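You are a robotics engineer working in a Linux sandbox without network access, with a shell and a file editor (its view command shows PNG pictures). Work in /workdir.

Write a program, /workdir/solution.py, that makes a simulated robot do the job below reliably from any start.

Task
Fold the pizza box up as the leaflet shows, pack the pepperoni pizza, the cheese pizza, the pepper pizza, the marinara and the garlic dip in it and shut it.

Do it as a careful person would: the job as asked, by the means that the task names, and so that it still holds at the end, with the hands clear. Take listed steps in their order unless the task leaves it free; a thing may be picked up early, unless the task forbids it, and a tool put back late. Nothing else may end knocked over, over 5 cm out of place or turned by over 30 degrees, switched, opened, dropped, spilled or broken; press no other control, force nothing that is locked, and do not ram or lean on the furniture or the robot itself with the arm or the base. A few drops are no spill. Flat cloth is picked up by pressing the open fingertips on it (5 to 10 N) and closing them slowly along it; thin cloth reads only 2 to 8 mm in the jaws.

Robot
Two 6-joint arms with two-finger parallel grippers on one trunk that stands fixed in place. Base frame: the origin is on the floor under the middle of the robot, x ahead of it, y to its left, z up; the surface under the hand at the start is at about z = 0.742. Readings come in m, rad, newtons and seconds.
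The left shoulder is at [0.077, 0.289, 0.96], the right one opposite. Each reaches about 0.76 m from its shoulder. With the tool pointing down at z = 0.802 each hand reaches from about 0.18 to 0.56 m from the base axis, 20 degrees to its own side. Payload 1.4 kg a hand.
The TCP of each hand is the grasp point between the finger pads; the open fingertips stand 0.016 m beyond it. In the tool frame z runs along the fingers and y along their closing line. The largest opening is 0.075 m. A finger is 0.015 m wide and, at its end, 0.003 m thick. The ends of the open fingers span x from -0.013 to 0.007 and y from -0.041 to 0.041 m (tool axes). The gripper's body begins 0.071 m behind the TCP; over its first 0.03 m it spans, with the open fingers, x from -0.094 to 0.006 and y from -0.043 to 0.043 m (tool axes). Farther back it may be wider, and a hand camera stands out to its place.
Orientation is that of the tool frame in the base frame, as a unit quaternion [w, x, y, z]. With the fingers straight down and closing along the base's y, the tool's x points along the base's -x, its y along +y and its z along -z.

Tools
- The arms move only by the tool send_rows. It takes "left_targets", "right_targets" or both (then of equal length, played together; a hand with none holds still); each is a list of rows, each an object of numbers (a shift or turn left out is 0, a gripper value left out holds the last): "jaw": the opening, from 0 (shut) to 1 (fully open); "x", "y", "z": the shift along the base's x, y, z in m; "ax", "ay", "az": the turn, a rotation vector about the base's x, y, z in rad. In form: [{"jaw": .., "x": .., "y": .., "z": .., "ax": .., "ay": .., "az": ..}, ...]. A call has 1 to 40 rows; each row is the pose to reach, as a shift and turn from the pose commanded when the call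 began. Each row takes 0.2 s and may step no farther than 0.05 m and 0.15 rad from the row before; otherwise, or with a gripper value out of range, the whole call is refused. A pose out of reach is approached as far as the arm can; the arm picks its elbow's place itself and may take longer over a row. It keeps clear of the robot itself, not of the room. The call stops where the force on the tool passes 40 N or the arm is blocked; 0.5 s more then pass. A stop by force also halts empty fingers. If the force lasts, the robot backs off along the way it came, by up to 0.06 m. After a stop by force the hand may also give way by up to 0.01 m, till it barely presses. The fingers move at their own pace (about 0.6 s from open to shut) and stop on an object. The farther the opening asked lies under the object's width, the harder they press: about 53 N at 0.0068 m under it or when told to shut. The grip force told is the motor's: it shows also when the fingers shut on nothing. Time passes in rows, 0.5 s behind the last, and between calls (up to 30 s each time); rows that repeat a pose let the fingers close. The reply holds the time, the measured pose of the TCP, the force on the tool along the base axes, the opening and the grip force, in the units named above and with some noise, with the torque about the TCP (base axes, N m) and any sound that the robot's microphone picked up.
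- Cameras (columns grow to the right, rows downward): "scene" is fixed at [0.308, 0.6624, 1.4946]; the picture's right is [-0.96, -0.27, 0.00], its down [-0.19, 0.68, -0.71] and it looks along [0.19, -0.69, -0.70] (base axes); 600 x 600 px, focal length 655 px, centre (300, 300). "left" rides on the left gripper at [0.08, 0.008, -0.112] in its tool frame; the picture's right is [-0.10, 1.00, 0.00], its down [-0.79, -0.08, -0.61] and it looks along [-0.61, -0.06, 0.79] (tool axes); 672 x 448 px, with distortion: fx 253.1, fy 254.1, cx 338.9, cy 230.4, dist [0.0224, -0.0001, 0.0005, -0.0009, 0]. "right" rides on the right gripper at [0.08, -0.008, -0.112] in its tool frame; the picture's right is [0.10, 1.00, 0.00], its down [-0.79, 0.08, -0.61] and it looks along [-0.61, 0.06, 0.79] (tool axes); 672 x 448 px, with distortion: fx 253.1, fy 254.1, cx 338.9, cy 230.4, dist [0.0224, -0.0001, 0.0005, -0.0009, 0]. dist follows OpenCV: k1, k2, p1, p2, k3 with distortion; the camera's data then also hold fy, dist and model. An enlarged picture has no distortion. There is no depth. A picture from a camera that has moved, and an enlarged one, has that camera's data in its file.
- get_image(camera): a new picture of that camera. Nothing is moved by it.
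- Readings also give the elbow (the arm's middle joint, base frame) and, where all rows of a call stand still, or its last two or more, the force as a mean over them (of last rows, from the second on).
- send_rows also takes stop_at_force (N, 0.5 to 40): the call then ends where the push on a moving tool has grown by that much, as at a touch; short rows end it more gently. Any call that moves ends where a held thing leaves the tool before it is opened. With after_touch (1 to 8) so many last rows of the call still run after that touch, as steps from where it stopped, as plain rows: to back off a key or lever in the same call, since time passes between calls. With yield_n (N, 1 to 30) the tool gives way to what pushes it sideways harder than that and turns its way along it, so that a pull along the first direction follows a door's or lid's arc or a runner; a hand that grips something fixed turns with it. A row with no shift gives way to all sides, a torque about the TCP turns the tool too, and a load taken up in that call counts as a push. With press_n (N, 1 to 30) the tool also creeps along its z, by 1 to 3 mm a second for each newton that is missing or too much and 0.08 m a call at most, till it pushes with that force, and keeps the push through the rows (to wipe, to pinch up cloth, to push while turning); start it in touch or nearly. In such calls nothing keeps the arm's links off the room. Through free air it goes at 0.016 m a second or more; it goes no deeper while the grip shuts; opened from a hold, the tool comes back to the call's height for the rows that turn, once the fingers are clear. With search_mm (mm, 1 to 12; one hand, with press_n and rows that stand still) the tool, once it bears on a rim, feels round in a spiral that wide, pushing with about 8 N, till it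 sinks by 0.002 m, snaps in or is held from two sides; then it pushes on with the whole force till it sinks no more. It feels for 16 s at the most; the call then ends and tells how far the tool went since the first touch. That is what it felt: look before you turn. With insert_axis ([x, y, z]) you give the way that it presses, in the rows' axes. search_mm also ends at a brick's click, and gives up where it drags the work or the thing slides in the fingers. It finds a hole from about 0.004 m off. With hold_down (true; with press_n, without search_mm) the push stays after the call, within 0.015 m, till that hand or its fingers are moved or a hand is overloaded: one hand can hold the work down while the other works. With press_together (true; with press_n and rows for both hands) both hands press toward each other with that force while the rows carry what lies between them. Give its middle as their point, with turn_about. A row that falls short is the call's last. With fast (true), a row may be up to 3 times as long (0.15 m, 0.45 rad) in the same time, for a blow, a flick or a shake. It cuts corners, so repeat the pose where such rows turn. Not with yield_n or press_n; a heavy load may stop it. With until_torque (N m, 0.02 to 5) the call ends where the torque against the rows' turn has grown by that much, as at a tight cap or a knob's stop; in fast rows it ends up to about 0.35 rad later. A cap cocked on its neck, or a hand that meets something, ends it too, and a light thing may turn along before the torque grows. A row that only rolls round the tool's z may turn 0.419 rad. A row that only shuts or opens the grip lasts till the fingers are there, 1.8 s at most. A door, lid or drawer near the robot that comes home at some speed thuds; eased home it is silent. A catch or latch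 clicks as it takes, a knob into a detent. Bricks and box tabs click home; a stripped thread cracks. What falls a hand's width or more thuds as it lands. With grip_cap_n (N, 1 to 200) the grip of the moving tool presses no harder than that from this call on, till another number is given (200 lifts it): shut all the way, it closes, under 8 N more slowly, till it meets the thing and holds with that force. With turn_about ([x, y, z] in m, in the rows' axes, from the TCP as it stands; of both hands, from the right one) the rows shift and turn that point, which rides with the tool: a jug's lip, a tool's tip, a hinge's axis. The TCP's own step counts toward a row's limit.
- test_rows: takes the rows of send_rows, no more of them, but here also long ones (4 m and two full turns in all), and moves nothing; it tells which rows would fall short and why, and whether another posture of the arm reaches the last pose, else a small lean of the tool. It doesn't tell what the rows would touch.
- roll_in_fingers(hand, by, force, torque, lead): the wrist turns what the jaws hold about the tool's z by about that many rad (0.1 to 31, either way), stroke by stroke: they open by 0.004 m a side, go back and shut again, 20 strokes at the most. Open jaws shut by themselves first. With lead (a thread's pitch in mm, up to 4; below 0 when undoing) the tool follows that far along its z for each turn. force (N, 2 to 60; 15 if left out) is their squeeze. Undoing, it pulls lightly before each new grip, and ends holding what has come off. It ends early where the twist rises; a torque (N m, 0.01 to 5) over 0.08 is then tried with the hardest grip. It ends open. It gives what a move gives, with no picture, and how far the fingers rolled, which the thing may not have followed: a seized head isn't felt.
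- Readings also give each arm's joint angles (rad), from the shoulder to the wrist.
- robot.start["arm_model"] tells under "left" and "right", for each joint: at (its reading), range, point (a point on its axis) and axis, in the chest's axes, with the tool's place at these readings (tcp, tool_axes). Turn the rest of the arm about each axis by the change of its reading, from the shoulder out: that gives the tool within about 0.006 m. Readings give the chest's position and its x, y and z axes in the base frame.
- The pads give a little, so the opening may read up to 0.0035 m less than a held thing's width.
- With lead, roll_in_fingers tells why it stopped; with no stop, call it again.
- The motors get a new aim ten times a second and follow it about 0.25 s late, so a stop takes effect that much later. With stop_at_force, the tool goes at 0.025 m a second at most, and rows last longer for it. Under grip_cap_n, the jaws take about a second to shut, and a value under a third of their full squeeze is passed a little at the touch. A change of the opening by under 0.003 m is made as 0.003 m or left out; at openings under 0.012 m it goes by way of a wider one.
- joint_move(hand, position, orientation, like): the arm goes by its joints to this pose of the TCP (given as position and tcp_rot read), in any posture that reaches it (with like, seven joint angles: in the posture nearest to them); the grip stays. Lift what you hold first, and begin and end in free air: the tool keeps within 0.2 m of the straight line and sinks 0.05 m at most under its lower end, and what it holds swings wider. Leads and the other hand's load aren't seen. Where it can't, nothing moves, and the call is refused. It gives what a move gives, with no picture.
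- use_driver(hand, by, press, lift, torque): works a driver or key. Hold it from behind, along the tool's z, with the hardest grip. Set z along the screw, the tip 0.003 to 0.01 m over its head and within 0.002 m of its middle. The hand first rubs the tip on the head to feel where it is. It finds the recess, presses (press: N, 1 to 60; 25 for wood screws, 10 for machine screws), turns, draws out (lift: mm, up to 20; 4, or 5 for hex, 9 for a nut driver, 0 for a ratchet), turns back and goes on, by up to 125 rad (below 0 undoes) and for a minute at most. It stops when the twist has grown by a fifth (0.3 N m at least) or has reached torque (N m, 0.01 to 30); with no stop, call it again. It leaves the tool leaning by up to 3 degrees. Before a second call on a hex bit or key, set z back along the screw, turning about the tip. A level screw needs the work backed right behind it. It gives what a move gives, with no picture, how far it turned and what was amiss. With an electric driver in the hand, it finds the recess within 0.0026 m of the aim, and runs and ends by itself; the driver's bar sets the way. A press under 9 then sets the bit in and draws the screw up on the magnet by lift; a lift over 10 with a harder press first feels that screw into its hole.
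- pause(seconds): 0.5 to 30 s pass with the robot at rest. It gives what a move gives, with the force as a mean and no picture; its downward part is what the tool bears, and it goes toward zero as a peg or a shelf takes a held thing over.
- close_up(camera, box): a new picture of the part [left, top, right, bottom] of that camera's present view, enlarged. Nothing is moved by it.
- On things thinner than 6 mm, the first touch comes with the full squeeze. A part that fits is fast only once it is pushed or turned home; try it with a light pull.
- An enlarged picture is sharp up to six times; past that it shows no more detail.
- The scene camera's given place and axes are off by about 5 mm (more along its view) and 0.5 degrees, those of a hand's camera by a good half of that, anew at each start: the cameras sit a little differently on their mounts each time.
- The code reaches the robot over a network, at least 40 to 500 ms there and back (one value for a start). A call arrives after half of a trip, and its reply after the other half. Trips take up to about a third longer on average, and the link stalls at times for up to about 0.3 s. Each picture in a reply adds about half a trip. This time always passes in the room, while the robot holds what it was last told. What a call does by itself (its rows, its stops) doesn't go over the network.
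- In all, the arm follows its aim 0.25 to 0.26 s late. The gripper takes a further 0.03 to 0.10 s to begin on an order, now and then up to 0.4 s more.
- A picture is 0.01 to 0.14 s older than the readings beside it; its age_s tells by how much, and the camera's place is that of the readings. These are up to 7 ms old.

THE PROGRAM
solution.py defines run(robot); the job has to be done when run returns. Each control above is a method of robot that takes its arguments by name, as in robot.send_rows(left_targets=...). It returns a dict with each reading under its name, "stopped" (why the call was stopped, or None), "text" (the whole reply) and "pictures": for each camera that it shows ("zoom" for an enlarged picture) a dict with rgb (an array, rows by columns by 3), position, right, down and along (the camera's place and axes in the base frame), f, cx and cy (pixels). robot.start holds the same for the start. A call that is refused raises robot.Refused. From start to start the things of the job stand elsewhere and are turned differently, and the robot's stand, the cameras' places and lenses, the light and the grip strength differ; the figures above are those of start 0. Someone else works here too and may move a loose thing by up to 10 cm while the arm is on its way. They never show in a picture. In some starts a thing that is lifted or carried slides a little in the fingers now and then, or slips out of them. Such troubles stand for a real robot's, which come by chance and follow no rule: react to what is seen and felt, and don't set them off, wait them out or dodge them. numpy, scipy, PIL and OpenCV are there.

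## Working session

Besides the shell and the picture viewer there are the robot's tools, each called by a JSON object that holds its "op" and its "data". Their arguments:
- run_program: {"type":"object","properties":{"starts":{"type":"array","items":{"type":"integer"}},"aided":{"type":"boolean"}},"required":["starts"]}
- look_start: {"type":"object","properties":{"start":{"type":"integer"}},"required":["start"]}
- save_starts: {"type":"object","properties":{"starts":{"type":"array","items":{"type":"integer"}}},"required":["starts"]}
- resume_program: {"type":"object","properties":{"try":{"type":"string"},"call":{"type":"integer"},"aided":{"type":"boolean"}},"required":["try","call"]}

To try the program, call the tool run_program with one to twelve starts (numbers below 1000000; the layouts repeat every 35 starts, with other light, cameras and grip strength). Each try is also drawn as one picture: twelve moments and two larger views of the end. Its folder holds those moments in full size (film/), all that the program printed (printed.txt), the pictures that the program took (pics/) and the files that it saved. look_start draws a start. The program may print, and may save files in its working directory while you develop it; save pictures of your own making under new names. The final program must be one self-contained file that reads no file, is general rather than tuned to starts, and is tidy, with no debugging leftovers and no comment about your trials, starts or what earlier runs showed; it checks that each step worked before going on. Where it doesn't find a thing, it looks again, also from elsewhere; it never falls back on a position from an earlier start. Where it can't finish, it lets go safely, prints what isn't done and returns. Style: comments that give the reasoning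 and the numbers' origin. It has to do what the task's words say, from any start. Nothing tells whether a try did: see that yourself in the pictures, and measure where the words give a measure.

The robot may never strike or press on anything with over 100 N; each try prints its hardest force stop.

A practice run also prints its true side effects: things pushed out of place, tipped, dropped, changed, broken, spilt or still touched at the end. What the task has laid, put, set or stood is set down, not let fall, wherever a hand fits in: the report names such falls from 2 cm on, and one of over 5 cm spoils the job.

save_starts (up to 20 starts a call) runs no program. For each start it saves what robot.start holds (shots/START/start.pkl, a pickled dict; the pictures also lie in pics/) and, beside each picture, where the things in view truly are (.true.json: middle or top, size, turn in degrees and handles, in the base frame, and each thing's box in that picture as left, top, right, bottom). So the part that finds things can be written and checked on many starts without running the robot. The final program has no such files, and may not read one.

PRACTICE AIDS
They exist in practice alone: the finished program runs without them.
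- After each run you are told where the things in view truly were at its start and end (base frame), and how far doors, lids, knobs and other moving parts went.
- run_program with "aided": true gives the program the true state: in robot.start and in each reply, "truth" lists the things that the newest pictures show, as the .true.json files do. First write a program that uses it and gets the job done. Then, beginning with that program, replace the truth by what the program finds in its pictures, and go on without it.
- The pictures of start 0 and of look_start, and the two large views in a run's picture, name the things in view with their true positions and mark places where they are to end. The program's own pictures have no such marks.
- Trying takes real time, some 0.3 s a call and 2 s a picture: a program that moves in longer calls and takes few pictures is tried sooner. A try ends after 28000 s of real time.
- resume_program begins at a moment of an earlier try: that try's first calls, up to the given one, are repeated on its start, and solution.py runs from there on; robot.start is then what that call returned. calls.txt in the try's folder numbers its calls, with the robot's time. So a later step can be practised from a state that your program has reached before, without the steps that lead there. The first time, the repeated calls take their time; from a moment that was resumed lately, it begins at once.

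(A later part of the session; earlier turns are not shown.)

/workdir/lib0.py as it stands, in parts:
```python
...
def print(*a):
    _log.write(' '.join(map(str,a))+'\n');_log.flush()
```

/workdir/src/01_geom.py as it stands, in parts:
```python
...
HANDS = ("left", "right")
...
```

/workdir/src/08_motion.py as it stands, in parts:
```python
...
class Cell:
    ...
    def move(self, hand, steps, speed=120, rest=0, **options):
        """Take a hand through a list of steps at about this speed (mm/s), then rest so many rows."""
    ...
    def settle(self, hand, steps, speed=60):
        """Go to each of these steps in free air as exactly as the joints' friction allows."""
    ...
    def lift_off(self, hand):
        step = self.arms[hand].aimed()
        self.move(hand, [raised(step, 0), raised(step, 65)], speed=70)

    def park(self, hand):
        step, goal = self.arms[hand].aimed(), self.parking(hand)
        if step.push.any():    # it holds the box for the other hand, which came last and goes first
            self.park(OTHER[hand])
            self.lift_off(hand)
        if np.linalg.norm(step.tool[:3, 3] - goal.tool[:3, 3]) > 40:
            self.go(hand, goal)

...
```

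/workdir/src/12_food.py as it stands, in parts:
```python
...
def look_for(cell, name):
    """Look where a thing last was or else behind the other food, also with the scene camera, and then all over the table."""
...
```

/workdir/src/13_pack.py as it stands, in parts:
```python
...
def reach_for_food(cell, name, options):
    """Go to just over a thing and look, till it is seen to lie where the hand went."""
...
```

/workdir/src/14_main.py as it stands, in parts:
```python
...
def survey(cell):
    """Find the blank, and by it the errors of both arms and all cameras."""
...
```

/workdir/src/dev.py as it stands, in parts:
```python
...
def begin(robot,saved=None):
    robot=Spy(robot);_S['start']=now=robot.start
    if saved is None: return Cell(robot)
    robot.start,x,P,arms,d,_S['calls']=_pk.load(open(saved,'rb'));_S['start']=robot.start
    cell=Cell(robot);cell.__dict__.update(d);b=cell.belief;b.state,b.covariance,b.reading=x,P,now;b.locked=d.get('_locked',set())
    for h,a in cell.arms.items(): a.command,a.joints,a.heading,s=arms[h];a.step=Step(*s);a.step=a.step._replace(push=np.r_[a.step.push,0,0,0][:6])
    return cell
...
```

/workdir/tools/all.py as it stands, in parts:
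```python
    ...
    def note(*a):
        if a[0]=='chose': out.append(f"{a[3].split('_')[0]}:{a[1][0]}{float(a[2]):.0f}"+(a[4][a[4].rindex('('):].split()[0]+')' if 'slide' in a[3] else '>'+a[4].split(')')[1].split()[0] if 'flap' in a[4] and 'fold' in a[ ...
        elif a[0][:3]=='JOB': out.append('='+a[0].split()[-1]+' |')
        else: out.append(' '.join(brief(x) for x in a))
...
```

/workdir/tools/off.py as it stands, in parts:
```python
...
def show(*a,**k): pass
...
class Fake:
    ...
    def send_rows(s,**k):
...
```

```bash
cd /workdir && for d in runs/085*; do echo $d; grep -v "look\|food\|MARK\|^out of" $d/log.txt | sed -e 's/  */ /g' | cut -c1-450; done
```

```text
runs/085_start36
chose left 0.0 <lambda> ((0 35 0)) None
#30 around l tip [ 4.7 275.4 14.4] err [-1.4 1. 0.2] rot [0.1 0.1 0.1] F [-0.8 -0.1 1.2] gap 62.0/0.1 
shut3 37.7/2.5 p37.7/2.9 | 37.5/3.1 p37.5/2.7 | 35.9/4.8 p35.9/4.8 | 37.6/2.8 p37.6/2.5 | 38.2/2.1 p38.2/2.0 | 35.0/6.5 p35.0/6.8 | 38.5/1.6 p38.5/2.1 | 35.9/4.6 p35.9/4.6 | 38.4/1.7 p38.4/2.3 | 35.7/5.2 p35.7/5.4 | 36.6/3.9 p36.6/3.8 | 36.4/4.5 p36.4/4.0 | 38.1/2.4 p38.1/2.9 | 35.1/6.2 p35.1/5.8 |
chose left 0.0 <lambda> ((0 35 0)) None
#38 around l tip [ 82. 279.3 16.4] err [-0.4 0.6 1.6] rot [ 0. -0.3 -0.2] F [0.6 0.4 0.1] gap 62.0/0.1 
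nocap 41.1/0.2 37.6/3.0S p37.6/3.4 | 40.9/0.0 37.1/2.3S p37.1/2.9 | 41.1/0.0 37.5/2.3S p37.5/2.3 | 41.5/0.0 37.3/2.9 p37.3/2.5 | 41.3/0.9 36.9/2.4 p36.9/2.9 | 41.8/0.2 38.1/1.9S p38.1/1.5 | 41.3/0.5 37.6/2.0 p37.6/2.4 | 41.6/0.0 38.0/1.9 p38.0/1.9 | 41.0/0.9 37.4/2.2 p37.4/2.5 | 41.4/0.0 36.9/2.9 p36.9/3.1 | 40.9/0.0 37.4/2.4 p37.4/2.4 | 41.4/0.1 36.9/3.0 p36.9/2.7 | 40.9/0.6 37.4/2.6 p37.4/2.4 | 41.4/0.1 36.7/3.3 p36.7/3.3 |
chose left 0.5 <lambda> ((0 35 0)) None
chose left 22.2 <lambda> ((0 35 0)) None
#50 around l tip [140.6 250.9 16.3] err [-1.3 -1.5 -0.5] rot [-0.1 0.3 -0.1] F [ 0.8 -0.5 0.8] gap 62.4/0.0 
pos3 35.7/5.0S p35.7/4.9 | 36.6/4.4 p36.6/4.3 | 38.2/2.1 p38.2/2.1 | 38.7/1.8 p38.7/1.6 | 37.5/3.0 p37.5/2.8 | 38.1/2.8 p38.1/1.9 | 37.8/2.2 p37.8/2.5 | 38.4/2.0 p38.4/2.2 | 35.6/5.5S p35.6/4.5 | 38.4/2.0 p38.4/2.1 | 36.1/0.1S p36.2/1.1 | 35.4/0.8 p35.4/0.4 | 35.5/1.2 p35.5/1.2 | 34.4/1.8 p34.4/1.5 |
runs/085_start47
chose left 0.0 <lambda> ((0 35 0)) None
#30 around l tip [ 57.2 251.4 16.7] err [-0.2 -0.2 -0.4] rot [ 0. -0.1 -0.2] F [0. 0.5 0.2] gap 62.0/0.0 
shut3 38.5/2.1 p38.5/2.1 | 35.9/4.4 p35.9/4.6 | 38.4/1.8 p38.4/2.0 | 38.0/2.7 p38.0/1.9 | 38.6/2.0 p38.6/1.8 | 36.5/4.6 p36.5/3.6 | 35.7/5.3 p35.7/5.1 | 36.5/4.2 p36.5/3.9 | 35.7/5.4 p35.7/4.7 | 38.4/1.9 p38.4/2.3 | 31.9/4.5 p32.4/6.7 | 35.1/2.1 p35.1/3.0 | 35.8/2.7 p35.8/2.0 | 35.5/2.6 p35.5/2.2 |
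chose left 0.0 <lambda> ((0 35 0)) None
#38 around l tip [129.6 268. 17.3] err [-0.2 -0.3 1.2] rot [-0.2 0.1 0.4] F [-0.9 0. 0.8] gap 61.9/0.1 
nocap 41.0/0.1 38.4/1.7 p38.4/2.4 | 41.4/0.6 37.9/2.8S p37.8/2.4 | 40.9/0.5 38.3/2.1 p38.3/2.3 | 41.4/0.6 37.8/2.4S p37.8/2.8 | 39.2/1.5 37.8/1.3 p37.8/0.9 | 41.8/0.1 37.9/0.9 p37.9/1.3 | 40.9/0.1 38.1/1.2 p38.1/0.5 | 41.1/0.0 38.2/0.6 p38.2/1.1 | 41.2/0.0 37.9/0.4 p37.9/0.9 | 40.9/0.1 38.1/0.7 p38.0/0.2 | 41.0/0.1 38.1/0.2 p38.1/0.3 | 41.1/0.0 38.2/0.9 p38.2/0.3 | 41.2/0.1 38.1/0.2 p38.2/0.6 | 41.2/0.0 37.8/0.1 p37.9/0.5 |
chose left 10.0 <lambda> ((0 25 0)) None
#53 around l tip [206.1 289.8 17.2] err [-1.4 0.4 -2.5] rot [-0.1 0.1 0.4] F [ 2.1 -1. 0.7] gap 61.9/0.1 
pos3 36.7/3.3 p36.7/4.0 | 38.5/2.1 p38.5/1.5 | 35.9/4.6S p35.9/4.5 | 38.4/2.4 p38.4/2.5 | 35.7/5.0S p35.7/4.4 | 38.2/2.1 p38.2/2.4 | 38.7/1.8 p38.7/2.1 | 36.5/3.7 p36.5/3.6 | 38.1/2.0 p38.1/2.2 | 38.6/1.9 p38.6/1.7 | 38.2/2.8 p38.1/2.2 | 35.0/5.9S p35.0/5.8 | 38.5/1.5 p38.5/2.4 | 36.0/0.0S p36.0/0.7 |
runs/085_start50
chose left 0.0 <lambda> ((0 35 0)) None
#30 around l tip [ 10.6 276.9 15.1] err [-1. 0.6 1.6] rot [-0.1 0.1 0.1] F [-0.6 0.3 -0.3] gap 61.5/0.1 
shut3 36.7/3.8 p36.7/4.2 | 36.7/3.2 p36.7/4.3 | 36.7/3.9 p36.7/3.6 | 36.7/3.7 p36.7/3.8 | 38.4/1.6 p38.4/2.9 | 38.1/2.1 p38.1/2.4 | 35.7/4.8 p35.7/4.5 | 36.4/4.4 p36.4/4.2 | 36.0/4.4 p36.0/4.8 | 34.7/7.3 p34.7/6.4 | 39.8/2.9 p39.8/2.1 | 41.5/2.4 p41.5/1.9 | 41.8/2.1 p41.8/2.0 | 41.5/2.0 p41.5/2.5 |
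chose left 0.0 <lambda> ((0 35 0)) None
#38 around l tip [ 84.1 281.1 16.3] err [-2.1 0.4 0.5] rot [-0.1 -0. -0.1] F [0.5 0. 1.2] gap 61.9/0.1 
nocap 41.1/0.6 36.7/3.5 p36.7/3.8 | 39.4/3.0 35.7/4.5S p37.7/2.5 | 41.5/2.4 36.0/4.1S p36.4/3.7 | 41.8/2.4 35.7/5.0S p37.7/3.0 | 41.1/2.7 37.7/6.9 p37.1/3.4 | 41.1/2.3 36.7/9.5 p37.7/3.0 | 41.1/2.2 36.7/3.6 p36.7/3.8 | 39.4/1.8 37.1/3.2S p37.1/3.3 | 41.5/1.0 37.1/3.6 p37.1/3.5 | 41.1/0.3 36.7/3.5 p36.7/3.8 | 42.2/0.7 36.7/3.4S p36.7/3.6 | 41.1/0.1 36.7/3.2 p36.7/2.8 | 41.8/0.1 36.4/3.6 p36.4/3.6 | 41.5/1.0 38.1/7.5 p37.4/2.9 |
no no arm can get at the pepperoni pizza
```

```bash
cd /workdir
cat > exp.py <<'E'
@guarded
def run(robot):
    cell=begin(robot);survey(cell)
    for name,p in (("pepper pizza","fast"),("cheese pizza","shut1.5"),("pepperoni pizza","shut3")):
        try:
            look_for(cell,name)
            options=[(abs(s-25),partial(pack_path,cell,name,t,s,0)) for t in (0,180) for s in (15,25,35,45)]
            options=[(d,partial(lambda m,*a:m()[:2],m,0,m.args[2:])) for d,m in options]
            hand,make=reach_for_food(cell,name,options)
        except Trouble as e:
            note('no',e);continue
        near,(around,held)=make()
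        cell.settle(hand,near[1:]);cell.move(hand,[around],speed=50,rest=1);show(cell,hand,'around')
        out=[];rec=[]
        for _ in range(60):
            def jaw(gs,cap,tell=True):
                r=cell.robot._r.send_rows(**{hand+'_targets':[{'jaw':g/75} for g in gs]},grip_cap_n=cap);cell.belief.reading=r
                if tell: out.append('%.1f/%.1f%s'%(r[hand+'_finger_gap']*1000,r[hand+'_finger_force'],'S' if r['stopped'] else ''));rec.append((r[hand+'_finger_gap']*1000,r[hand+'_finger_force']))
            if p=='shut3': jaw([0]*9,3)
            if p=='shut1.5': jaw([0]*12,1.5)
            if p=='fast': jaw([38.3]*3,200)
            jaw([62]*3,200,0)
            if len(rec)>3 and all(f<1.15*(40.2-g)-1.3 for g,f in rec[-4:]): break
        g=np.array(rec)
        note(p,len(rec),'gap',np.percentile(g[:,0],[0,10,50,90,100]),'S',sum('S' in o for o in out),*out[-7:]);print(p,*out)
        cell.lift_off(hand)
    for h in HANDS: cell.park(h)
E
./mk
```

```text
(no output)
```

{"op": "run_program", "data": {"starts": [50,36,47,54], "aided": true}}

```text
start 50: the program ran to its end; ended at 571 s after 227 calls; force stops 0; side effects: none; picture: runs/086_start50/film.png
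truly, at the start (base frame, m): pizza box middle [0.465, -0.183, 0.738], turned -87.0 degrees; pepperoni pizza middle [0.61, 0.11, 0.754], turned -83.0 degrees; pizza box inside top [0.467, -0.183, 0.74], turned -87.0 degrees; cheese pizza middle [0.537, 0.102, 0.754], turned -81.0 degrees; pepper pizza middle [0.463, 0.094, 0.754], turned -84.0 degrees; marinara middle [0.387, 0.126, 0.755], turned -84.0 degrees; garlic dip middle [0.396, 0.046, 0.755], turned -84.0 degrees; pizza box inner wall middle [0.308, -0.191, 0.738], turned to 0.0 degrees (shut 90.0, open 0.0); pizza box left front ear middle [0.357, -0.073, 0.738], turned to -0.0 degrees (shut 90.0, open 0.0); orange t-shirt middle [0.373, 0.33, 0.763], its own corners (two of the hem, then the upper outer ends) [[0.402, 0.278, 0.743], [0.353, 0.298, 0.739], [0.405, 0.343, 0.738], [0.228, 0.313, 0.744]], the middle of its top edge [0.331, 0.365, 0.739], 20% lying open; pizza box wall top middle [0.336, -0.19, 0.738], turned to -0.0 degrees (shut 90.0, open 0.0); pizza box front wall middle [0.364, -0.188, 0.738], turned to -0.0 degrees (shut 90.0, open 0.0); wooden serving board middle [0.496, 0.097, 0.741], turned -84.0 degrees; pizza box left side middle [0.459, -0.067, 0.738], turned to 0.0 degrees (shut 90.0, open 0.0); pizza box right front ear middle [0.368, -0.304, 0.738], turned to -0.0 degrees (shut 90.0, open 0.0); yo-yo middle [0.591, 0.238, 0.753], turned -84.0 degrees
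truly, at the end (base frame, m): pizza box middle [0.465, -0.183, 0.738], turned -87.0 degrees; pepperoni pizza middle [0.634, 0.111, 0.754], turned -82.0 degrees; pizza box inside top [0.467, -0.183, 0.74], turned -87.0 degrees; cheese pizza middle [0.533, 0.089, 0.754], turned -81.0 degrees; pepper pizza middle [0.473, 0.087, 0.754], turned -79.0 degrees; marinara middle [0.409, 0.124, 0.755], turned -83.0 degrees; garlic dip middle [0.419, 0.045, 0.755], turned -83.0 degrees; orange t-shirt middle [0.373, 0.33, 0.763], its own corners (two of the hem, then the upper outer ends) [[0.402, 0.278, 0.743], [0.353, 0.298, 0.739], [0.405, 0.343, 0.738], [0.228, 0.313, 0.744]], the middle of its top edge [0.331, 0.365, 0.739], 20% lying open; folded orange t-shirt middle [0.429, -0.436, 0.768], turned -83.0 degrees; pizza box right front ear middle [0.368, -0.304, 0.738], turned to -0.0 degrees (shut 90.0, open 0.0); folded orange t-shirt middle [0.428, -0.444, 0.747], turned -85.0 degrees; pizza box right side middle [0.471, -0.299, 0.738], turned to 0.0 degrees (shut 90.0, open 0.0); pizza box inner wall middle [0.308, -0.191, 0.738], turned to 0.0 degrees (shut 90.0, open 0.0); pizza box wall top middle [0.336, -0.19, 0.738], turned to -0.0 degrees (shut 90.0, open 0.0); pizza box front wall middle [0.364, -0.188, 0.738], turned to -0.0 degrees (shut 90.0, open 0.0); crayons middle [0.57, 0.342, 0.747], turned -78.0 degrees
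truly, parts that move: pizza box inner wall turns from 90 (shut) to 0 (open) degrees: 0 at the start, 0 to 0 on the way, 0 at the end; pizza box left front ear turns from 90 (shut) to 0 (open) degrees: -0 at the start, -0 to -0 on the way, -0 at the end; pizza box wall top turns from 90 (shut) to 0 (open) degrees: -0 at the start, -0 to -0 on the way, -0 at the end; pizza box front wall turns from 90 (shut) to 0 (open) degrees: -0 at the start, -0 to -0 on the way, -0 at the end; pizza box left side turns from 90 (shut) to 0 (open) degrees: 0 at the start, 0 to 0 on the way, 0 at the end; pizza box right front ear turns from 90 (shut) to 0 (open) degrees: -0 at the start, -0 to -0 on the way, -0 at the end; pizza box right side turns from 90 (shut) to 0 (open) degrees: 0 at the start, 0 to 0 on the way, 0 at the end; pizza box right back ear turns from 90 (shut) to 0 (open) degrees: 0 at the start, 0 to 0 on the way, 0 at the end
fast 38.4/2.0S 37.1/2.7S 38.4/1.5S 36.7/3.4S 38.4/1.4S 37.1/3.0S 37.4/3.1S 37.4/2.6S 37.4/2.9S 36.7/2.6S 38.4/1.9S 37.1/2.9S 38.4/2.3S 37.1/2.5S 38.4/1.4S 37.4/2.4S 37.7/2.4 38.4/2.0S 37.1/2.7S 37.1/3.5 38.4/2.1S 36.7/3.1S 38.4/2.3S 37.1/3.3S 36.7/3.2S 38.4/1.9S 38.4/0.1S 37.7/0.6 38.1/0.5 38.1/0.5
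shut1.5 35.7/4.8 37.4/2.6 38.8/1.6 37.7/2.8 39.8/1.7 37.7/3.3 37.4/3.0 39.1/1.1 37.7/2.6 37.1/4.3 37.4/2.2 37.4/2.9 37.4/2.6 37.1/3.3 37.7/2.4 37.4/3.0 39.1/1.2 37.7/2.7 37.4/3.0 39.1/2.1 37.7/2.3 37.4/3.3 37.4/2.7 37.4/3.2 37.4/3.5 37.1/3.3 39.8/0.5 37.4/2.9 39.1/1.9 37.1/3.7 35.7/5.3 37.4/3.1 37.4/3.5 37.4/3.3 37.1/3.1 37.7/2.7 37.4/3.2 37.4/3.2 37.4/3.2 37.7/2.4 40.1/1.1 37.7/2.8 37.4/3.1 37.7/2.7 37.7/2.3 37.4/3.5 39.1/1.7 37.7/2.8 37.4/2.8 37.1/2.5 37.1/3.1 37.7/2.7 37.4/3.4 39.1/1.5 37.7/2.9 39.8/1.4 40.1/1.1 38.8/1.7 37.7/3.1 37.4/3.2

start 36: the program ran to its end; ended at 804 s after 312 calls; force stops 0; side effects: pz pepper broken; picture: runs/086_start36/film.png
truly, at the start (base frame, m): pizza box middle [0.388, -0.152, 0.75], turned -93.0 degrees; pepperoni pizza middle [0.556, 0.12, 0.766], turned -90.0 degrees; pizza box inside top [0.389, -0.152, 0.751], turned -93.0 degrees; cheese pizza middle [0.482, 0.121, 0.766], turned -88.0 degrees; pepper pizza middle [0.408, 0.122, 0.766], turned -91.0 degrees; marinara middle [0.337, 0.164, 0.767], turned -91.0 degrees; garlic dip middle [0.335, 0.084, 0.767], turned -91.0 degrees; pizza box front wall middle [0.287, -0.147, 0.75], turned to -0.0 degrees (shut 90.0, open 0.0); pizza box wall top middle [0.259, -0.146, 0.75], turned to -0.0 degrees (shut 90.0, open 0.0); pizza box left front ear middle [0.291, -0.031, 0.75], turned to -0.0 degrees (shut 90.0, open 0.0); pizza box inner wall middle [0.231, -0.144, 0.75], turned to 0.0 degrees (shut 90.0, open 0.0); pizza box left side middle [0.394, -0.036, 0.75], turned to 0.0 degrees (shut 90.0, open 0.0); pizza box right front ear middle [0.28, -0.263, 0.75], turned to -0.0 degrees (shut 90.0, open 0.0); pizza box right side middle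 [0.382, -0.268, 0.75], turned to 0.0 degrees (shut 90.0, open 0.0); pizza box back wall middle [0.489, -0.157, 0.75], turned to -0.0 degrees (shut 90.0, open 0.0); pizza box left back ear middle [0.494, -0.041, 0.75], turned to 0.0 degrees (shut 90.0, open 0.0)
truly, at the end (base frame, m): pizza box middle [0.388, -0.152, 0.75], turned -93.0 degrees; pepperoni pizza middle [0.563, 0.1, 0.766], turned -90.0 degrees; pizza box inside top [0.389, -0.152, 0.751], turned -93.0 degrees; cheese pizza middle [0.492, 0.11, 0.766], turned -88.0 degrees; pepper pizza middle [0.424, 0.118, 0.766], turned -92.0 degrees; marinara middle [0.355, 0.16, 0.767], turned -91.0 degrees; garlic dip middle [0.354, 0.08, 0.767], turned -91.0 degrees; folded orange t-shirt middle [0.308, -0.399, 0.779], turned -90.0 degrees; orange t-shirt middle [0.348, 0.368, 0.775], its own corners (two of the hem, then the upper outer ends) [[0.37, 0.313, 0.754], [0.324, 0.339, 0.75], [0.382, 0.377, 0.749], [0.202, 0.369, 0.755]], the middle of its top edge [0.31, 0.409, 0.75], 20% lying open; folded orange t-shirt middle [0.306, -0.407, 0.759], turned -92.0 degrees; pizza box right side middle [0.382, -0.268, 0.75], turned to 0.0 degrees (shut 90.0, open 0.0); pizza box right front ear middle [0.28, -0.263, 0.75], turned to -0.0 degrees (shut 90.0, open 0.0); pizza box right back ear middle [0.483, -0.273, 0.75], turned to 0.0 degrees (shut 90.0, open 0.0); prize tray middle [0.527, -0.395, 0.763], turned -91.0 degrees; crayons middle [0.545, 0.355, 0.758], turned -85.0 degrees; pizza box front wall middle [0.287, -0.147, 0.75], turned to -0.0 degrees (shut 90.0, open 0.0)
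truly, parts that move: pizza box front wall turns from 90 (shut) to 0 (open) degrees: -0 at the start, -0 to -0 on the way, -0 at the end; pizza box wall top turns from 90 (shut) to 0 (open) degrees: -0 at the start, -0 to -0 on the way, -0 at the end; pizza box left front ear turns from 90 (shut) to 0 (open) degrees: -0 at the start, -0 to -0 on the way, -0 at the end; pizza box inner wall turns from 90 (shut) to 0 (open) degrees: 0 at the start, 0 to 0 on the way, 0 at the end; pizza box left side turns from 90 (shut) to 0 (open) degrees: 0 at the start, 0 to 0 on the way, 0 at the end; pizza box right front ear turns from 90 (shut) to 0 (open) degrees: -0 at the start, -0 to -0 on the way, -0 at the end; pizza box right side turns from 90 (shut) to 0 (open) degrees: 0 at the start, 0 to 0 on the way, 0 at the end; pizza box back wall turns from 90 (shut) to 0 (open) degrees: -0 at the start, -0 to -0 on the way, -0 at the end
fast 38.5/1.4 37.8/2.8S 37.8/2.6S 37.3/2.8 38.6/1.6 38.1/2.1S 38.4/2.3S 38.4/1.5S 38.6/0.1 38.6/0.1 38.6/0.0 38.6/0.1
shut1.5 36.3/4.1 38.7/2.3 36.6/4.0 36.6/4.2 39.8/1.0 39.9/1.1 40.1/1.3 36.9/3.5 36.7/3.8 36.6/3.8 39.7/0.9 39.9/0.9 36.7/3.8 36.6/4.0 37.3/3.0 38.7/2.0 39.9/1.0 36.9/3.8 38.2/2.3 37.0/3.7 36.9/3.7 36.7/4.5 36.5/3.7 39.0/1.6 36.7/3.8 39.9/1.0 36.9/4.0 40.0/1.2 36.9/3.7 37.5/3.0 38.9/1.7 36.9/3.4 40.0/1.0 36.9/3.5 36.7/3.7 37.3/3.1 38.8/1.9 36.7/3.7 37.3/3.6 38.8/1.9 40.0/1.4 38.5/2.1 38.9/1.9 36.7/3.8 39.9/1.1 36.9/3.8 40.0/1.5 40.1/0.8 36.2/4.3 37.0/3.9 38.5/1.9 38.9/1.8 36.9/4.0 40.0/0.9 36.1/4.6 36.9/3.8 36.0/4.2 36.9/4.1 40.0/1.2 36.9/3.7
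shut3 37.7/2.1 38.3/1.8 38.0/2.4 38.5/2.4 35.7/5.2 38.3/2.5 35.1/6.4 35.1/6.5 38.6/1.7 38.2/2.9 35.0/6.3 38.6/2.4 38.2/2.6 35.0/6.5 38.6/1.9 36.4/3.8 35.7/5.1 38.3/2.4 35.6/5.5 38.5/2.6 35.3/5.6 35.6/5.6 38.2/1.6 35.0/6.3 38.6/1.5 38.4/2.4 35.1/6.4 35.0/6.0 38.5/2.3 35.7/5.1 38.4/1.7 35.3/5.9 35.2/5.9 36.9/3.7 36.7/3.8 38.3/2.4 38.0/3.5 35.6/5.6 38.3/2.2 38.8/2.2 38.4/2.7 35.9/4.7 36.7/3.8 38.3/2.0 35.2/5.6 35.7/5.4 38.4/2.5 35.1/6.2 35.0/6.8 34.9/6.5 36.7/3.8 38.3/2.6 38.0/2.5 37.8/2.6 38.4/1.9 38.1/2.5 38.6/2.2 36.5/4.0 38.2/1.8 38.6/2.0

start 47: the program ran to its end; ended at 784 s after 305 calls; force stops 0; side effects: pz pepper broken; pz board was pushed out of place; picture: runs/086_start47/film.png
truly, at the start (base frame, m): pizza box middle [0.35, -0.038, 0.748], turned -97.0 degrees; pepperoni pizza middle [0.585, 0.218, 0.764], turned -84.0 degrees; pizza box inside top [0.351, -0.038, 0.75], turned -97.0 degrees; cheese pizza middle [0.511, 0.211, 0.764], turned -82.0 degrees; pepper pizza middle [0.437, 0.204, 0.764], turned -85.0 degrees; marinara middle [0.362, 0.237, 0.765], turned -85.0 degrees; garlic dip middle [0.369, 0.157, 0.765], turned -85.0 degrees; pizza box front wall middle [0.249, -0.025, 0.748], turned to -0.0 degrees (shut 90.0, open 0.0); pizza box wall top middle [0.221, -0.022, 0.748], turned to -0.0 degrees (shut 90.0, open 0.0); pizza box inner wall middle [0.194, -0.018, 0.748], turned to -0.0 degrees (shut 90.0, open 0.0); pizza box right front ear middle [0.234, -0.14, 0.748], turned to -0.0 degrees (shut 90.0, open 0.0); pizza box left front ear middle [0.262, 0.09, 0.748], turned to -0.0 degrees (shut 90.0, open 0.0); pizza box right side middle [0.336, -0.153, 0.748], turned to 0.0 degrees (shut 90.0, open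 0.0); pizza box left side middle [0.364, 0.078, 0.748], turned to 0.0 degrees (shut 90.0, open 0.0); pizza box back wall middle [0.45, -0.05, 0.748], turned to -0.0 degrees (shut 90.0, open 0.0); wooden serving board middle [0.47, 0.207, 0.751], turned -85.0 degrees
truly, at the end (base frame, m): pizza box middle [0.35, -0.04, 0.748], turned -97.0 degrees; pepperoni pizza middle [0.589, 0.202, 0.764], turned -84.0 degrees; pizza box inside top [0.352, -0.04, 0.75], turned -97.0 degrees; cheese pizza middle [0.525, 0.188, 0.764], turned -76.0 degrees; pepper pizza middle [0.484, 0.187, 0.764], turned -76.0 degrees; marinara middle [0.433, 0.227, 0.765], turned -82.0 degrees; garlic dip middle [0.445, 0.147, 0.765], turned -82.0 degrees; orange t-shirt middle [0.35, 0.442, 0.773], its own corners (two of the hem, then the upper outer ends) [[0.378, 0.389, 0.752], [0.329, 0.41, 0.748], [0.383, 0.454, 0.748], [0.205, 0.426, 0.754]], the middle of its top edge [0.308, 0.478, 0.748], 20% lying open; folded orange t-shirt middle [0.397, -0.325, 0.778], turned -83.0 degrees; folded orange t-shirt middle [0.395, -0.333, 0.757], turned -86.0 degrees; crayons middle [0.547, 0.451, 0.757], turned -79.0 degrees; yo-yo middle [0.567, 0.347, 0.763], turned -85.0 degrees; pizza box right side middle [0.336, -0.155, 0.748], turned to -0.0 degrees (shut 90.0, open 0.0); pizza box right back ear middle [0.436, -0.168, 0.748], turned to 0.0 degrees (shut 90.0, open 0.0); pizza box right front ear middle [0.234, -0.143, 0.748], turned to 0.0 degrees (shut 90.0, open 0.0); wooden serving board middle [0.552, 0.2, 0.751], turned -81.0 degrees
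truly, parts that move: pizza box front wall turns from 90 (shut) to 0 (open) degrees: -0 at the start, -0 to -0 on the way, -0 at the end; pizza box wall top turns from 90 (shut) to 0 (open) degrees: -0 at the start, -0 to -0 on the way, -0 at the end; pizza box inner wall turns from 90 (shut) to 0 (open) degrees: -0 at the start, -0 to -0 on the way, -0 at the end; pizza box right front ear turns from 90 (shut) to 0 (open) degrees: -0 at the start, -0 to -0 on the way, 0 at the end; pizza box left front ear turns from 90 (shut) to 0 (open) degrees: -0 at the start, -0 to -0 on the way, -0 at the end; pizza box right side turns from 90 (shut) to 0 (open) degrees: 0 at the start, 0 to 0 on the way, -0 at the end; pizza box left side turns from 90 (shut) to 0 (open) degrees: 0 at the start, 0 to 0 on the way, -0 at the end; pizza box back wall turns from 90 (shut) to 0 (open) degrees: -0 at the start, -0 to -0 on the way, -0 at the end
fast 38.3/2.2S 38.8/2.9 38.4/3.5 38.9/2.9 38.4/2.2 38.8/1.9 37.0/3.2 38.4/2.5S 38.8/2.1 37.2/3.1 38.6/2.2 36.7/3.9S 36.9/3.3 38.2/1.7 38.6/1.6 36.7/3.4S 37.2/3.3S 38.5/1.3 36.6/5.6S 38.0/1.1 38.3/0.9 38.3/0.3 38.3/0.4 38.3/0.1 38.3/0.2
shut1.5 37.7/3.1 38.2/1.7 38.6/1.5 39.8/1.3 40.2/1.6 38.8/1.9 36.7/3.8 40.0/1.9 37.6/3.1 40.9/1.6 40.4/2.9 37.1/3.0 37.6/2.6 40.8/1.8 40.2/2.2 40.4/2.0 41.5/1.0 38.0/2.1 36.9/3.2 38.5/2.0 38.0/2.4 36.9/3.9 34.4/7.6 37.8/1.6 35.1/5.2 38.5/1.9 38.9/1.1 36.7/3.9 40.0/1.4 36.1/4.2 35.9/4.2 38.4/1.7 36.8/3.7 36.6/3.2 37.2/3.2 38.6/2.3 36.6/3.1 38.0/1.0 36.0/4.5 32.3/6.4 33.0/5.6 32.4/6.3 33.6/4.8
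shut3 35.5/5.2 38.0/2.0 35.1/5.9 35.1/5.7 38.6/2.3 38.2/2.5 38.6/1.8 36.5/4.0 38.1/2.6 37.8/2.5 36.6/3.7 36.5/3.8 35.7/5.0 38.3/2.0 37.9/2.3 38.5/2.3 35.7/4.5 38.1/1.9 38.5/2.4 38.0/2.4 38.6/2.1 38.1/2.8 35.0/6.1 38.6/2.2 38.1/2.5 38.6/2.1 36.5/3.8 38.1/2.3 38.5/2.0 35.2/5.7 38.6/2.1 38.2/1.9 37.6/3.5 38.1/2.6 38.6/1.6 36.5/4.4 38.8/2.1 38.4/2.1 35.2/5.8 38.7/2.0 38.3/2.0 38.6/2.4 38.1/2.2 38.5/1.9 35.7/4.2 38.3/1.7 35.6/5.2 38.2/2.0 38.6/2.0 38.2/1.8 36.8/3.5 38.4/2.0 38.8/1.9 36.6/4.2 38.1/2.5 38.6/1.8 38.3/2.7 35.6/4.9 38.3/2.4 35.0/5.9

start 54: the program ran to its end; ended at 883 s after 370 calls; force stops 0; side effects: pz pepper broken; picture: runs/086_start54/film.png
truly, at the start (base frame, m): pizza box middle [0.456, -0.032, 0.738], turned -84.0 degrees; pepperoni pizza middle [0.563, 0.23, 0.754], turned -88.0 degrees; pizza box inside top [0.457, -0.032, 0.74], turned -84.0 degrees; cheese pizza middle [0.489, 0.229, 0.754], turned -86.0 degrees; pepper pizza middle [0.415, 0.227, 0.754], turned -89.0 degrees; marinara middle [0.342, 0.266, 0.755], turned -89.0 degrees; garlic dip middle [0.344, 0.186, 0.755], turned -89.0 degrees; pizza box inner wall middle [0.3, -0.048, 0.738], turned to 0.0 degrees (shut 90.0, open 0.0); pizza box wall top middle [0.327, -0.045, 0.738], turned to -0.0 degrees (shut 90.0, open 0.0); pizza box front wall middle [0.355, -0.043, 0.738], turned to -0.0 degrees (shut 90.0, open 0.0); pizza box left front ear middle [0.342, 0.073, 0.738], turned to -0.0 degrees (shut 90.0, open 0.0); wooden serving board middle [0.448, 0.228, 0.741], turned -89.0 degrees; pizza box right front ear middle [0.366, -0.158, 0.738], turned to -0.0 degrees (shut 90.0, open 0.0); orange t-shirt middle [0.384, 0.475, 0.763], its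 own corners (two of the hem, then the upper outer ends) [[0.408, 0.42, 0.742], [0.361, 0.445, 0.738], [0.417, 0.485, 0.738], [0.238, 0.469, 0.744]], the middle of its top edge [0.345, 0.513, 0.738], 20% lying open; pizza box left side middle [0.444, 0.083, 0.738], turned to 0.0 degrees (shut 90.0, open 0.0); pizza box right side middle [0.468, -0.148, 0.738], turned to 0.0 degrees (shut 90.0, open 0.0)
truly, at the end (base frame, m): pizza box middle [0.456, -0.032, 0.738], turned -84.0 degrees; pepperoni pizza middle [0.563, 0.223, 0.754], turned -88.0 degrees; pizza box inside top [0.457, -0.032, 0.74], turned -84.0 degrees; cheese pizza middle [0.503, 0.217, 0.754], turned -84.0 degrees; pepper pizza middle [0.438, 0.224, 0.754], turned -90.0 degrees; marinara middle [0.371, 0.266, 0.755], turned -90.0 degrees; garlic dip middle [0.372, 0.186, 0.755], turned -89.0 degrees; folded orange t-shirt middle [0.378, -0.294, 0.768], turned -87.0 degrees; orange t-shirt middle [0.384, 0.475, 0.763], its own corners (two of the hem, then the upper outer ends) [[0.408, 0.42, 0.742], [0.361, 0.445, 0.738], [0.417, 0.485, 0.738], [0.238, 0.469, 0.744]], the middle of its top edge [0.345, 0.513, 0.738], 20% lying open; folded orange t-shirt middle [0.376, -0.302, 0.747], turned -90.0 degrees; wooden serving board middle [0.481, 0.227, 0.741], turned -89.0 degrees; pizza box right front ear middle [0.366, -0.158, 0.738], turned to -0.0 degrees (shut 90.0, open 0.0); yo-yo middle [0.594, 0.366, 0.753], turned -88.0 degrees; crayons middle [0.581, 0.471, 0.747], turned -82.0 degrees; pizza box right side middle [0.468, -0.148, 0.738], turned to 0.0 degrees (shut 90.0, open 0.0); prize tray middle [0.597, -0.279, 0.752], turned -88.0 degrees
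truly, parts that move: pizza box inner wall turns from 90 (shut) to 0 (open) degrees: 0 at the start, 0 to 0 on the way, 0 at the end; pizza box wall top turns from 90 (shut) to 0 (open) degrees: -0 at the start, -0 to -0 on the way, -0 at the end; pizza box front wall turns from 90 (shut) to 0 (open) degrees: -0 at the start, -0 to -0 on the way, -0 at the end; pizza box left front ear turns from 90 (shut) to 0 (open) degrees: -0 at the start, -0 to -0 on the way, -0 at the end; pizza box right front ear turns from 90 (shut) to 0 (open) degrees: -0 at the start, -0 to -0 on the way, -0 at the end; pizza box left side turns from 90 (shut) to 0 (open) degrees: 0 at the start, 0 to 0 on the way, 0 at the end; pizza box right side turns from 90 (shut) to 0 (open) degrees: 0 at the start, 0 to 0 on the way, 0 at the end; pizza box back wall turns from 90 (shut) to 0 (open) degrees: -0 at the start, -0 to -0 on the way, -0 at the end
fast 38.4/2.3S 38.9/2.3 38.2/2.4S 38.6/2.2 37.4/3.1S 38.9/2.0 37.2/3.6S 38.4/1.9S 36.7/4.5S 37.4/3.3S 38.9/2.4 37.4/3.3S 38.6/1.6 37.0/3.3S 38.4/2.4S 36.5/3.7S 37.2/3.3S 38.6/2.2 37.0/4.2S 38.4/2.4S 38.4/0.0S 38.4/0.5 39.3/0.0 38.4/0.1 38.4/0.3 39.3/0.0 38.4/0.9 38.4/0.2 38.6/0.2 39.3/0.1 38.4/1.0 38.4/0.4 39.3/0.1 38.4/0.4 38.4/0.8 38.6/0.1 39.3/0.1 38.2/0.6 38.4/0.1 38.4/0.2 38.4/0.1
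shut1.5 39.9/1.4 37.6/3.4 36.5/3.9 39.9/2.0 36.7/3.8 36.7/4.0 36.7/4.3 37.0/3.7 37.2/3.5 40.3/1.4 40.5/1.5 39.5/1.2 40.5/1.6 36.7/3.6 37.0/4.1 40.1/1.3 37.2/3.9 37.2/4.0 37.2/3.3 41.6/1.5 36.7/3.7 37.6/3.4 39.1/2.3 37.2/3.9 40.3/2.0 37.2/4.0 37.2/3.1 37.2/3.5 35.7/5.5 37.4/3.7 38.9/2.1 40.1/1.0 40.3/1.7 37.2/3.5 36.7/3.8 37.0/3.8 37.6/3.4 36.7/4.3 37.0/4.3 37.0/3.7 37.2/3.1 37.2/3.5 37.2/3.9 37.2/3.4 37.8/2.9 37.4/3.5 37.4/3.6 37.2/3.9 39.9/1.3S 37.4/3.5 37.4/3.4 37.2/3.3 35.5/6.1 38.0/3.1 40.1/0.9 37.2/4.0 37.2/3.9 37.2/3.1 40.3/0.6 37.2/3.5
shut3 37.0/3.6 38.6/2.3 38.2/2.3 38.6/2.4 38.4/2.2 38.2/2.5 38.9/2.2 38.4/2.4 38.2/2.4 38.6/2.0 36.7/4.1 38.4/2.6 38.2/2.5 38.0/2.2 38.6/2.0 38.4/1.8 38.9/1.8 36.7/4.0 38.4/2.2 38.2/2.2 38.0/2.6 38.6/2.0 38.2/2.4 37.2/4.0 38.6/2.2 38.4/2.7 35.7/5.9 36.7/4.2 36.7/4.1 38.2/1.5 38.0/2.9 38.9/2.2 36.7/4.3 36.7/4.1 38.4/2.0 38.9/2.2 38.2/2.6 35.5/6.4 35.9/4.9 38.6/2.1 38.6/2.2 36.5/4.5 38.2/2.6 35.9/5.2 38.6/2.3 38.6/2.7 38.2/2.1 38.6/1.4 38.4/2.0 35.5/6.4 39.1/2.7 38.4/2.1 38.4/2.3 39.1/2.2 38.6/2.3 38.4/1.9 38.9/2.6 38.4/1.8 36.5/4.7 38.2/3.1
```

```bash
cd /workdir; for d in runs/086*; do echo $d; grep -v "look\|food\|MARK\|^out of\|^chose\|around" $d/log.txt | sed -e 's/  */ /g' | cut -c1-250; done
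```

```text
runs/086_start36
fast 12 gap [37.3 37.8 38.5 38.6 38.6] S 5 38.1/2.1S 38.4/2.3S 38.4/1.5S 38.6/0.1 38.6/0.1 38.6/0.0 38.6/0.1
shut1.5 60 gap [36. 36.6 37.1 40. 40.1] S 0 40.0/0.9 36.1/4.6 36.9/3.8 36.0/4.2 36.9/4.1 40.0/1.2 36.9/3.7
shut3 60 gap [34.9 35.1 37.9 38.6 38.8] S 0 37.8/2.6 38.4/1.9 38.1/2.5 38.6/2.2 36.5/4.0 38.2/1.8 38.6/2.0
runs/086_start47
fast 25 gap [36.6 36.8 38.3 38.8 38.9] S 6 36.6/5.6S 38.0/1.1 38.3/0.9 38.3/0.3 38.3/0.4 38.3/0.1 38.3/0.2
shut1.5 43 gap [32.3 34.5 37.8 40.4 41.5] S 0 36.6/3.1 38.0/1.0 36.0/4.5 32.3/6.4 33.0/5.6 32.4/6.3 33.6/4.8
shut3 60 gap [35. 35.5 38.1 38.6 38.8] S 0 36.6/4.2 38.1/2.5 38.6/1.8 38.3/2.7 35.6/4.9 38.3/2.4 35.0/5.9
runs/086_start50
fast 30 gap [36.7 36.7 37.5 38.4 38.4] S 25 37.1/3.3S 36.7/3.2S 38.4/1.9S 38.4/0.1S 37.7/0.6 38.1/0.5 38.1/0.5
shut1.5 60 gap [35.7 37.1 37.4 39.1 40.1] S 0 39.1/1.5 37.7/2.9 39.8/1.4 40.1/1.1 38.8/1.7 37.7/3.1 37.4/3.2
no no arm can get at the pepperoni pizza
runs/086_start54
fast 41 gap [36.5 37.2 38.4 39.3 39.3] S 15 38.4/0.8 38.6/0.1 39.3/0.1 38.2/0.6 38.4/0.1 38.4/0.2 38.4/0.1
shut1.5 60 gap [35.5 36.7 37.2 40.3 41.6] S 1 38.0/3.1 40.1/0.9 37.2/4.0 37.2/3.9 37.2/3.1 40.3/0.6 37.2/3.5
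shut3 60 gap [35.5 36.5 38.4 38.9 39.1] S 0 39.1/2.2 38.6/2.3 38.4/1.9 38.9/2.6 38.4/1.8 36.5/4.7 38.2/3.1
```

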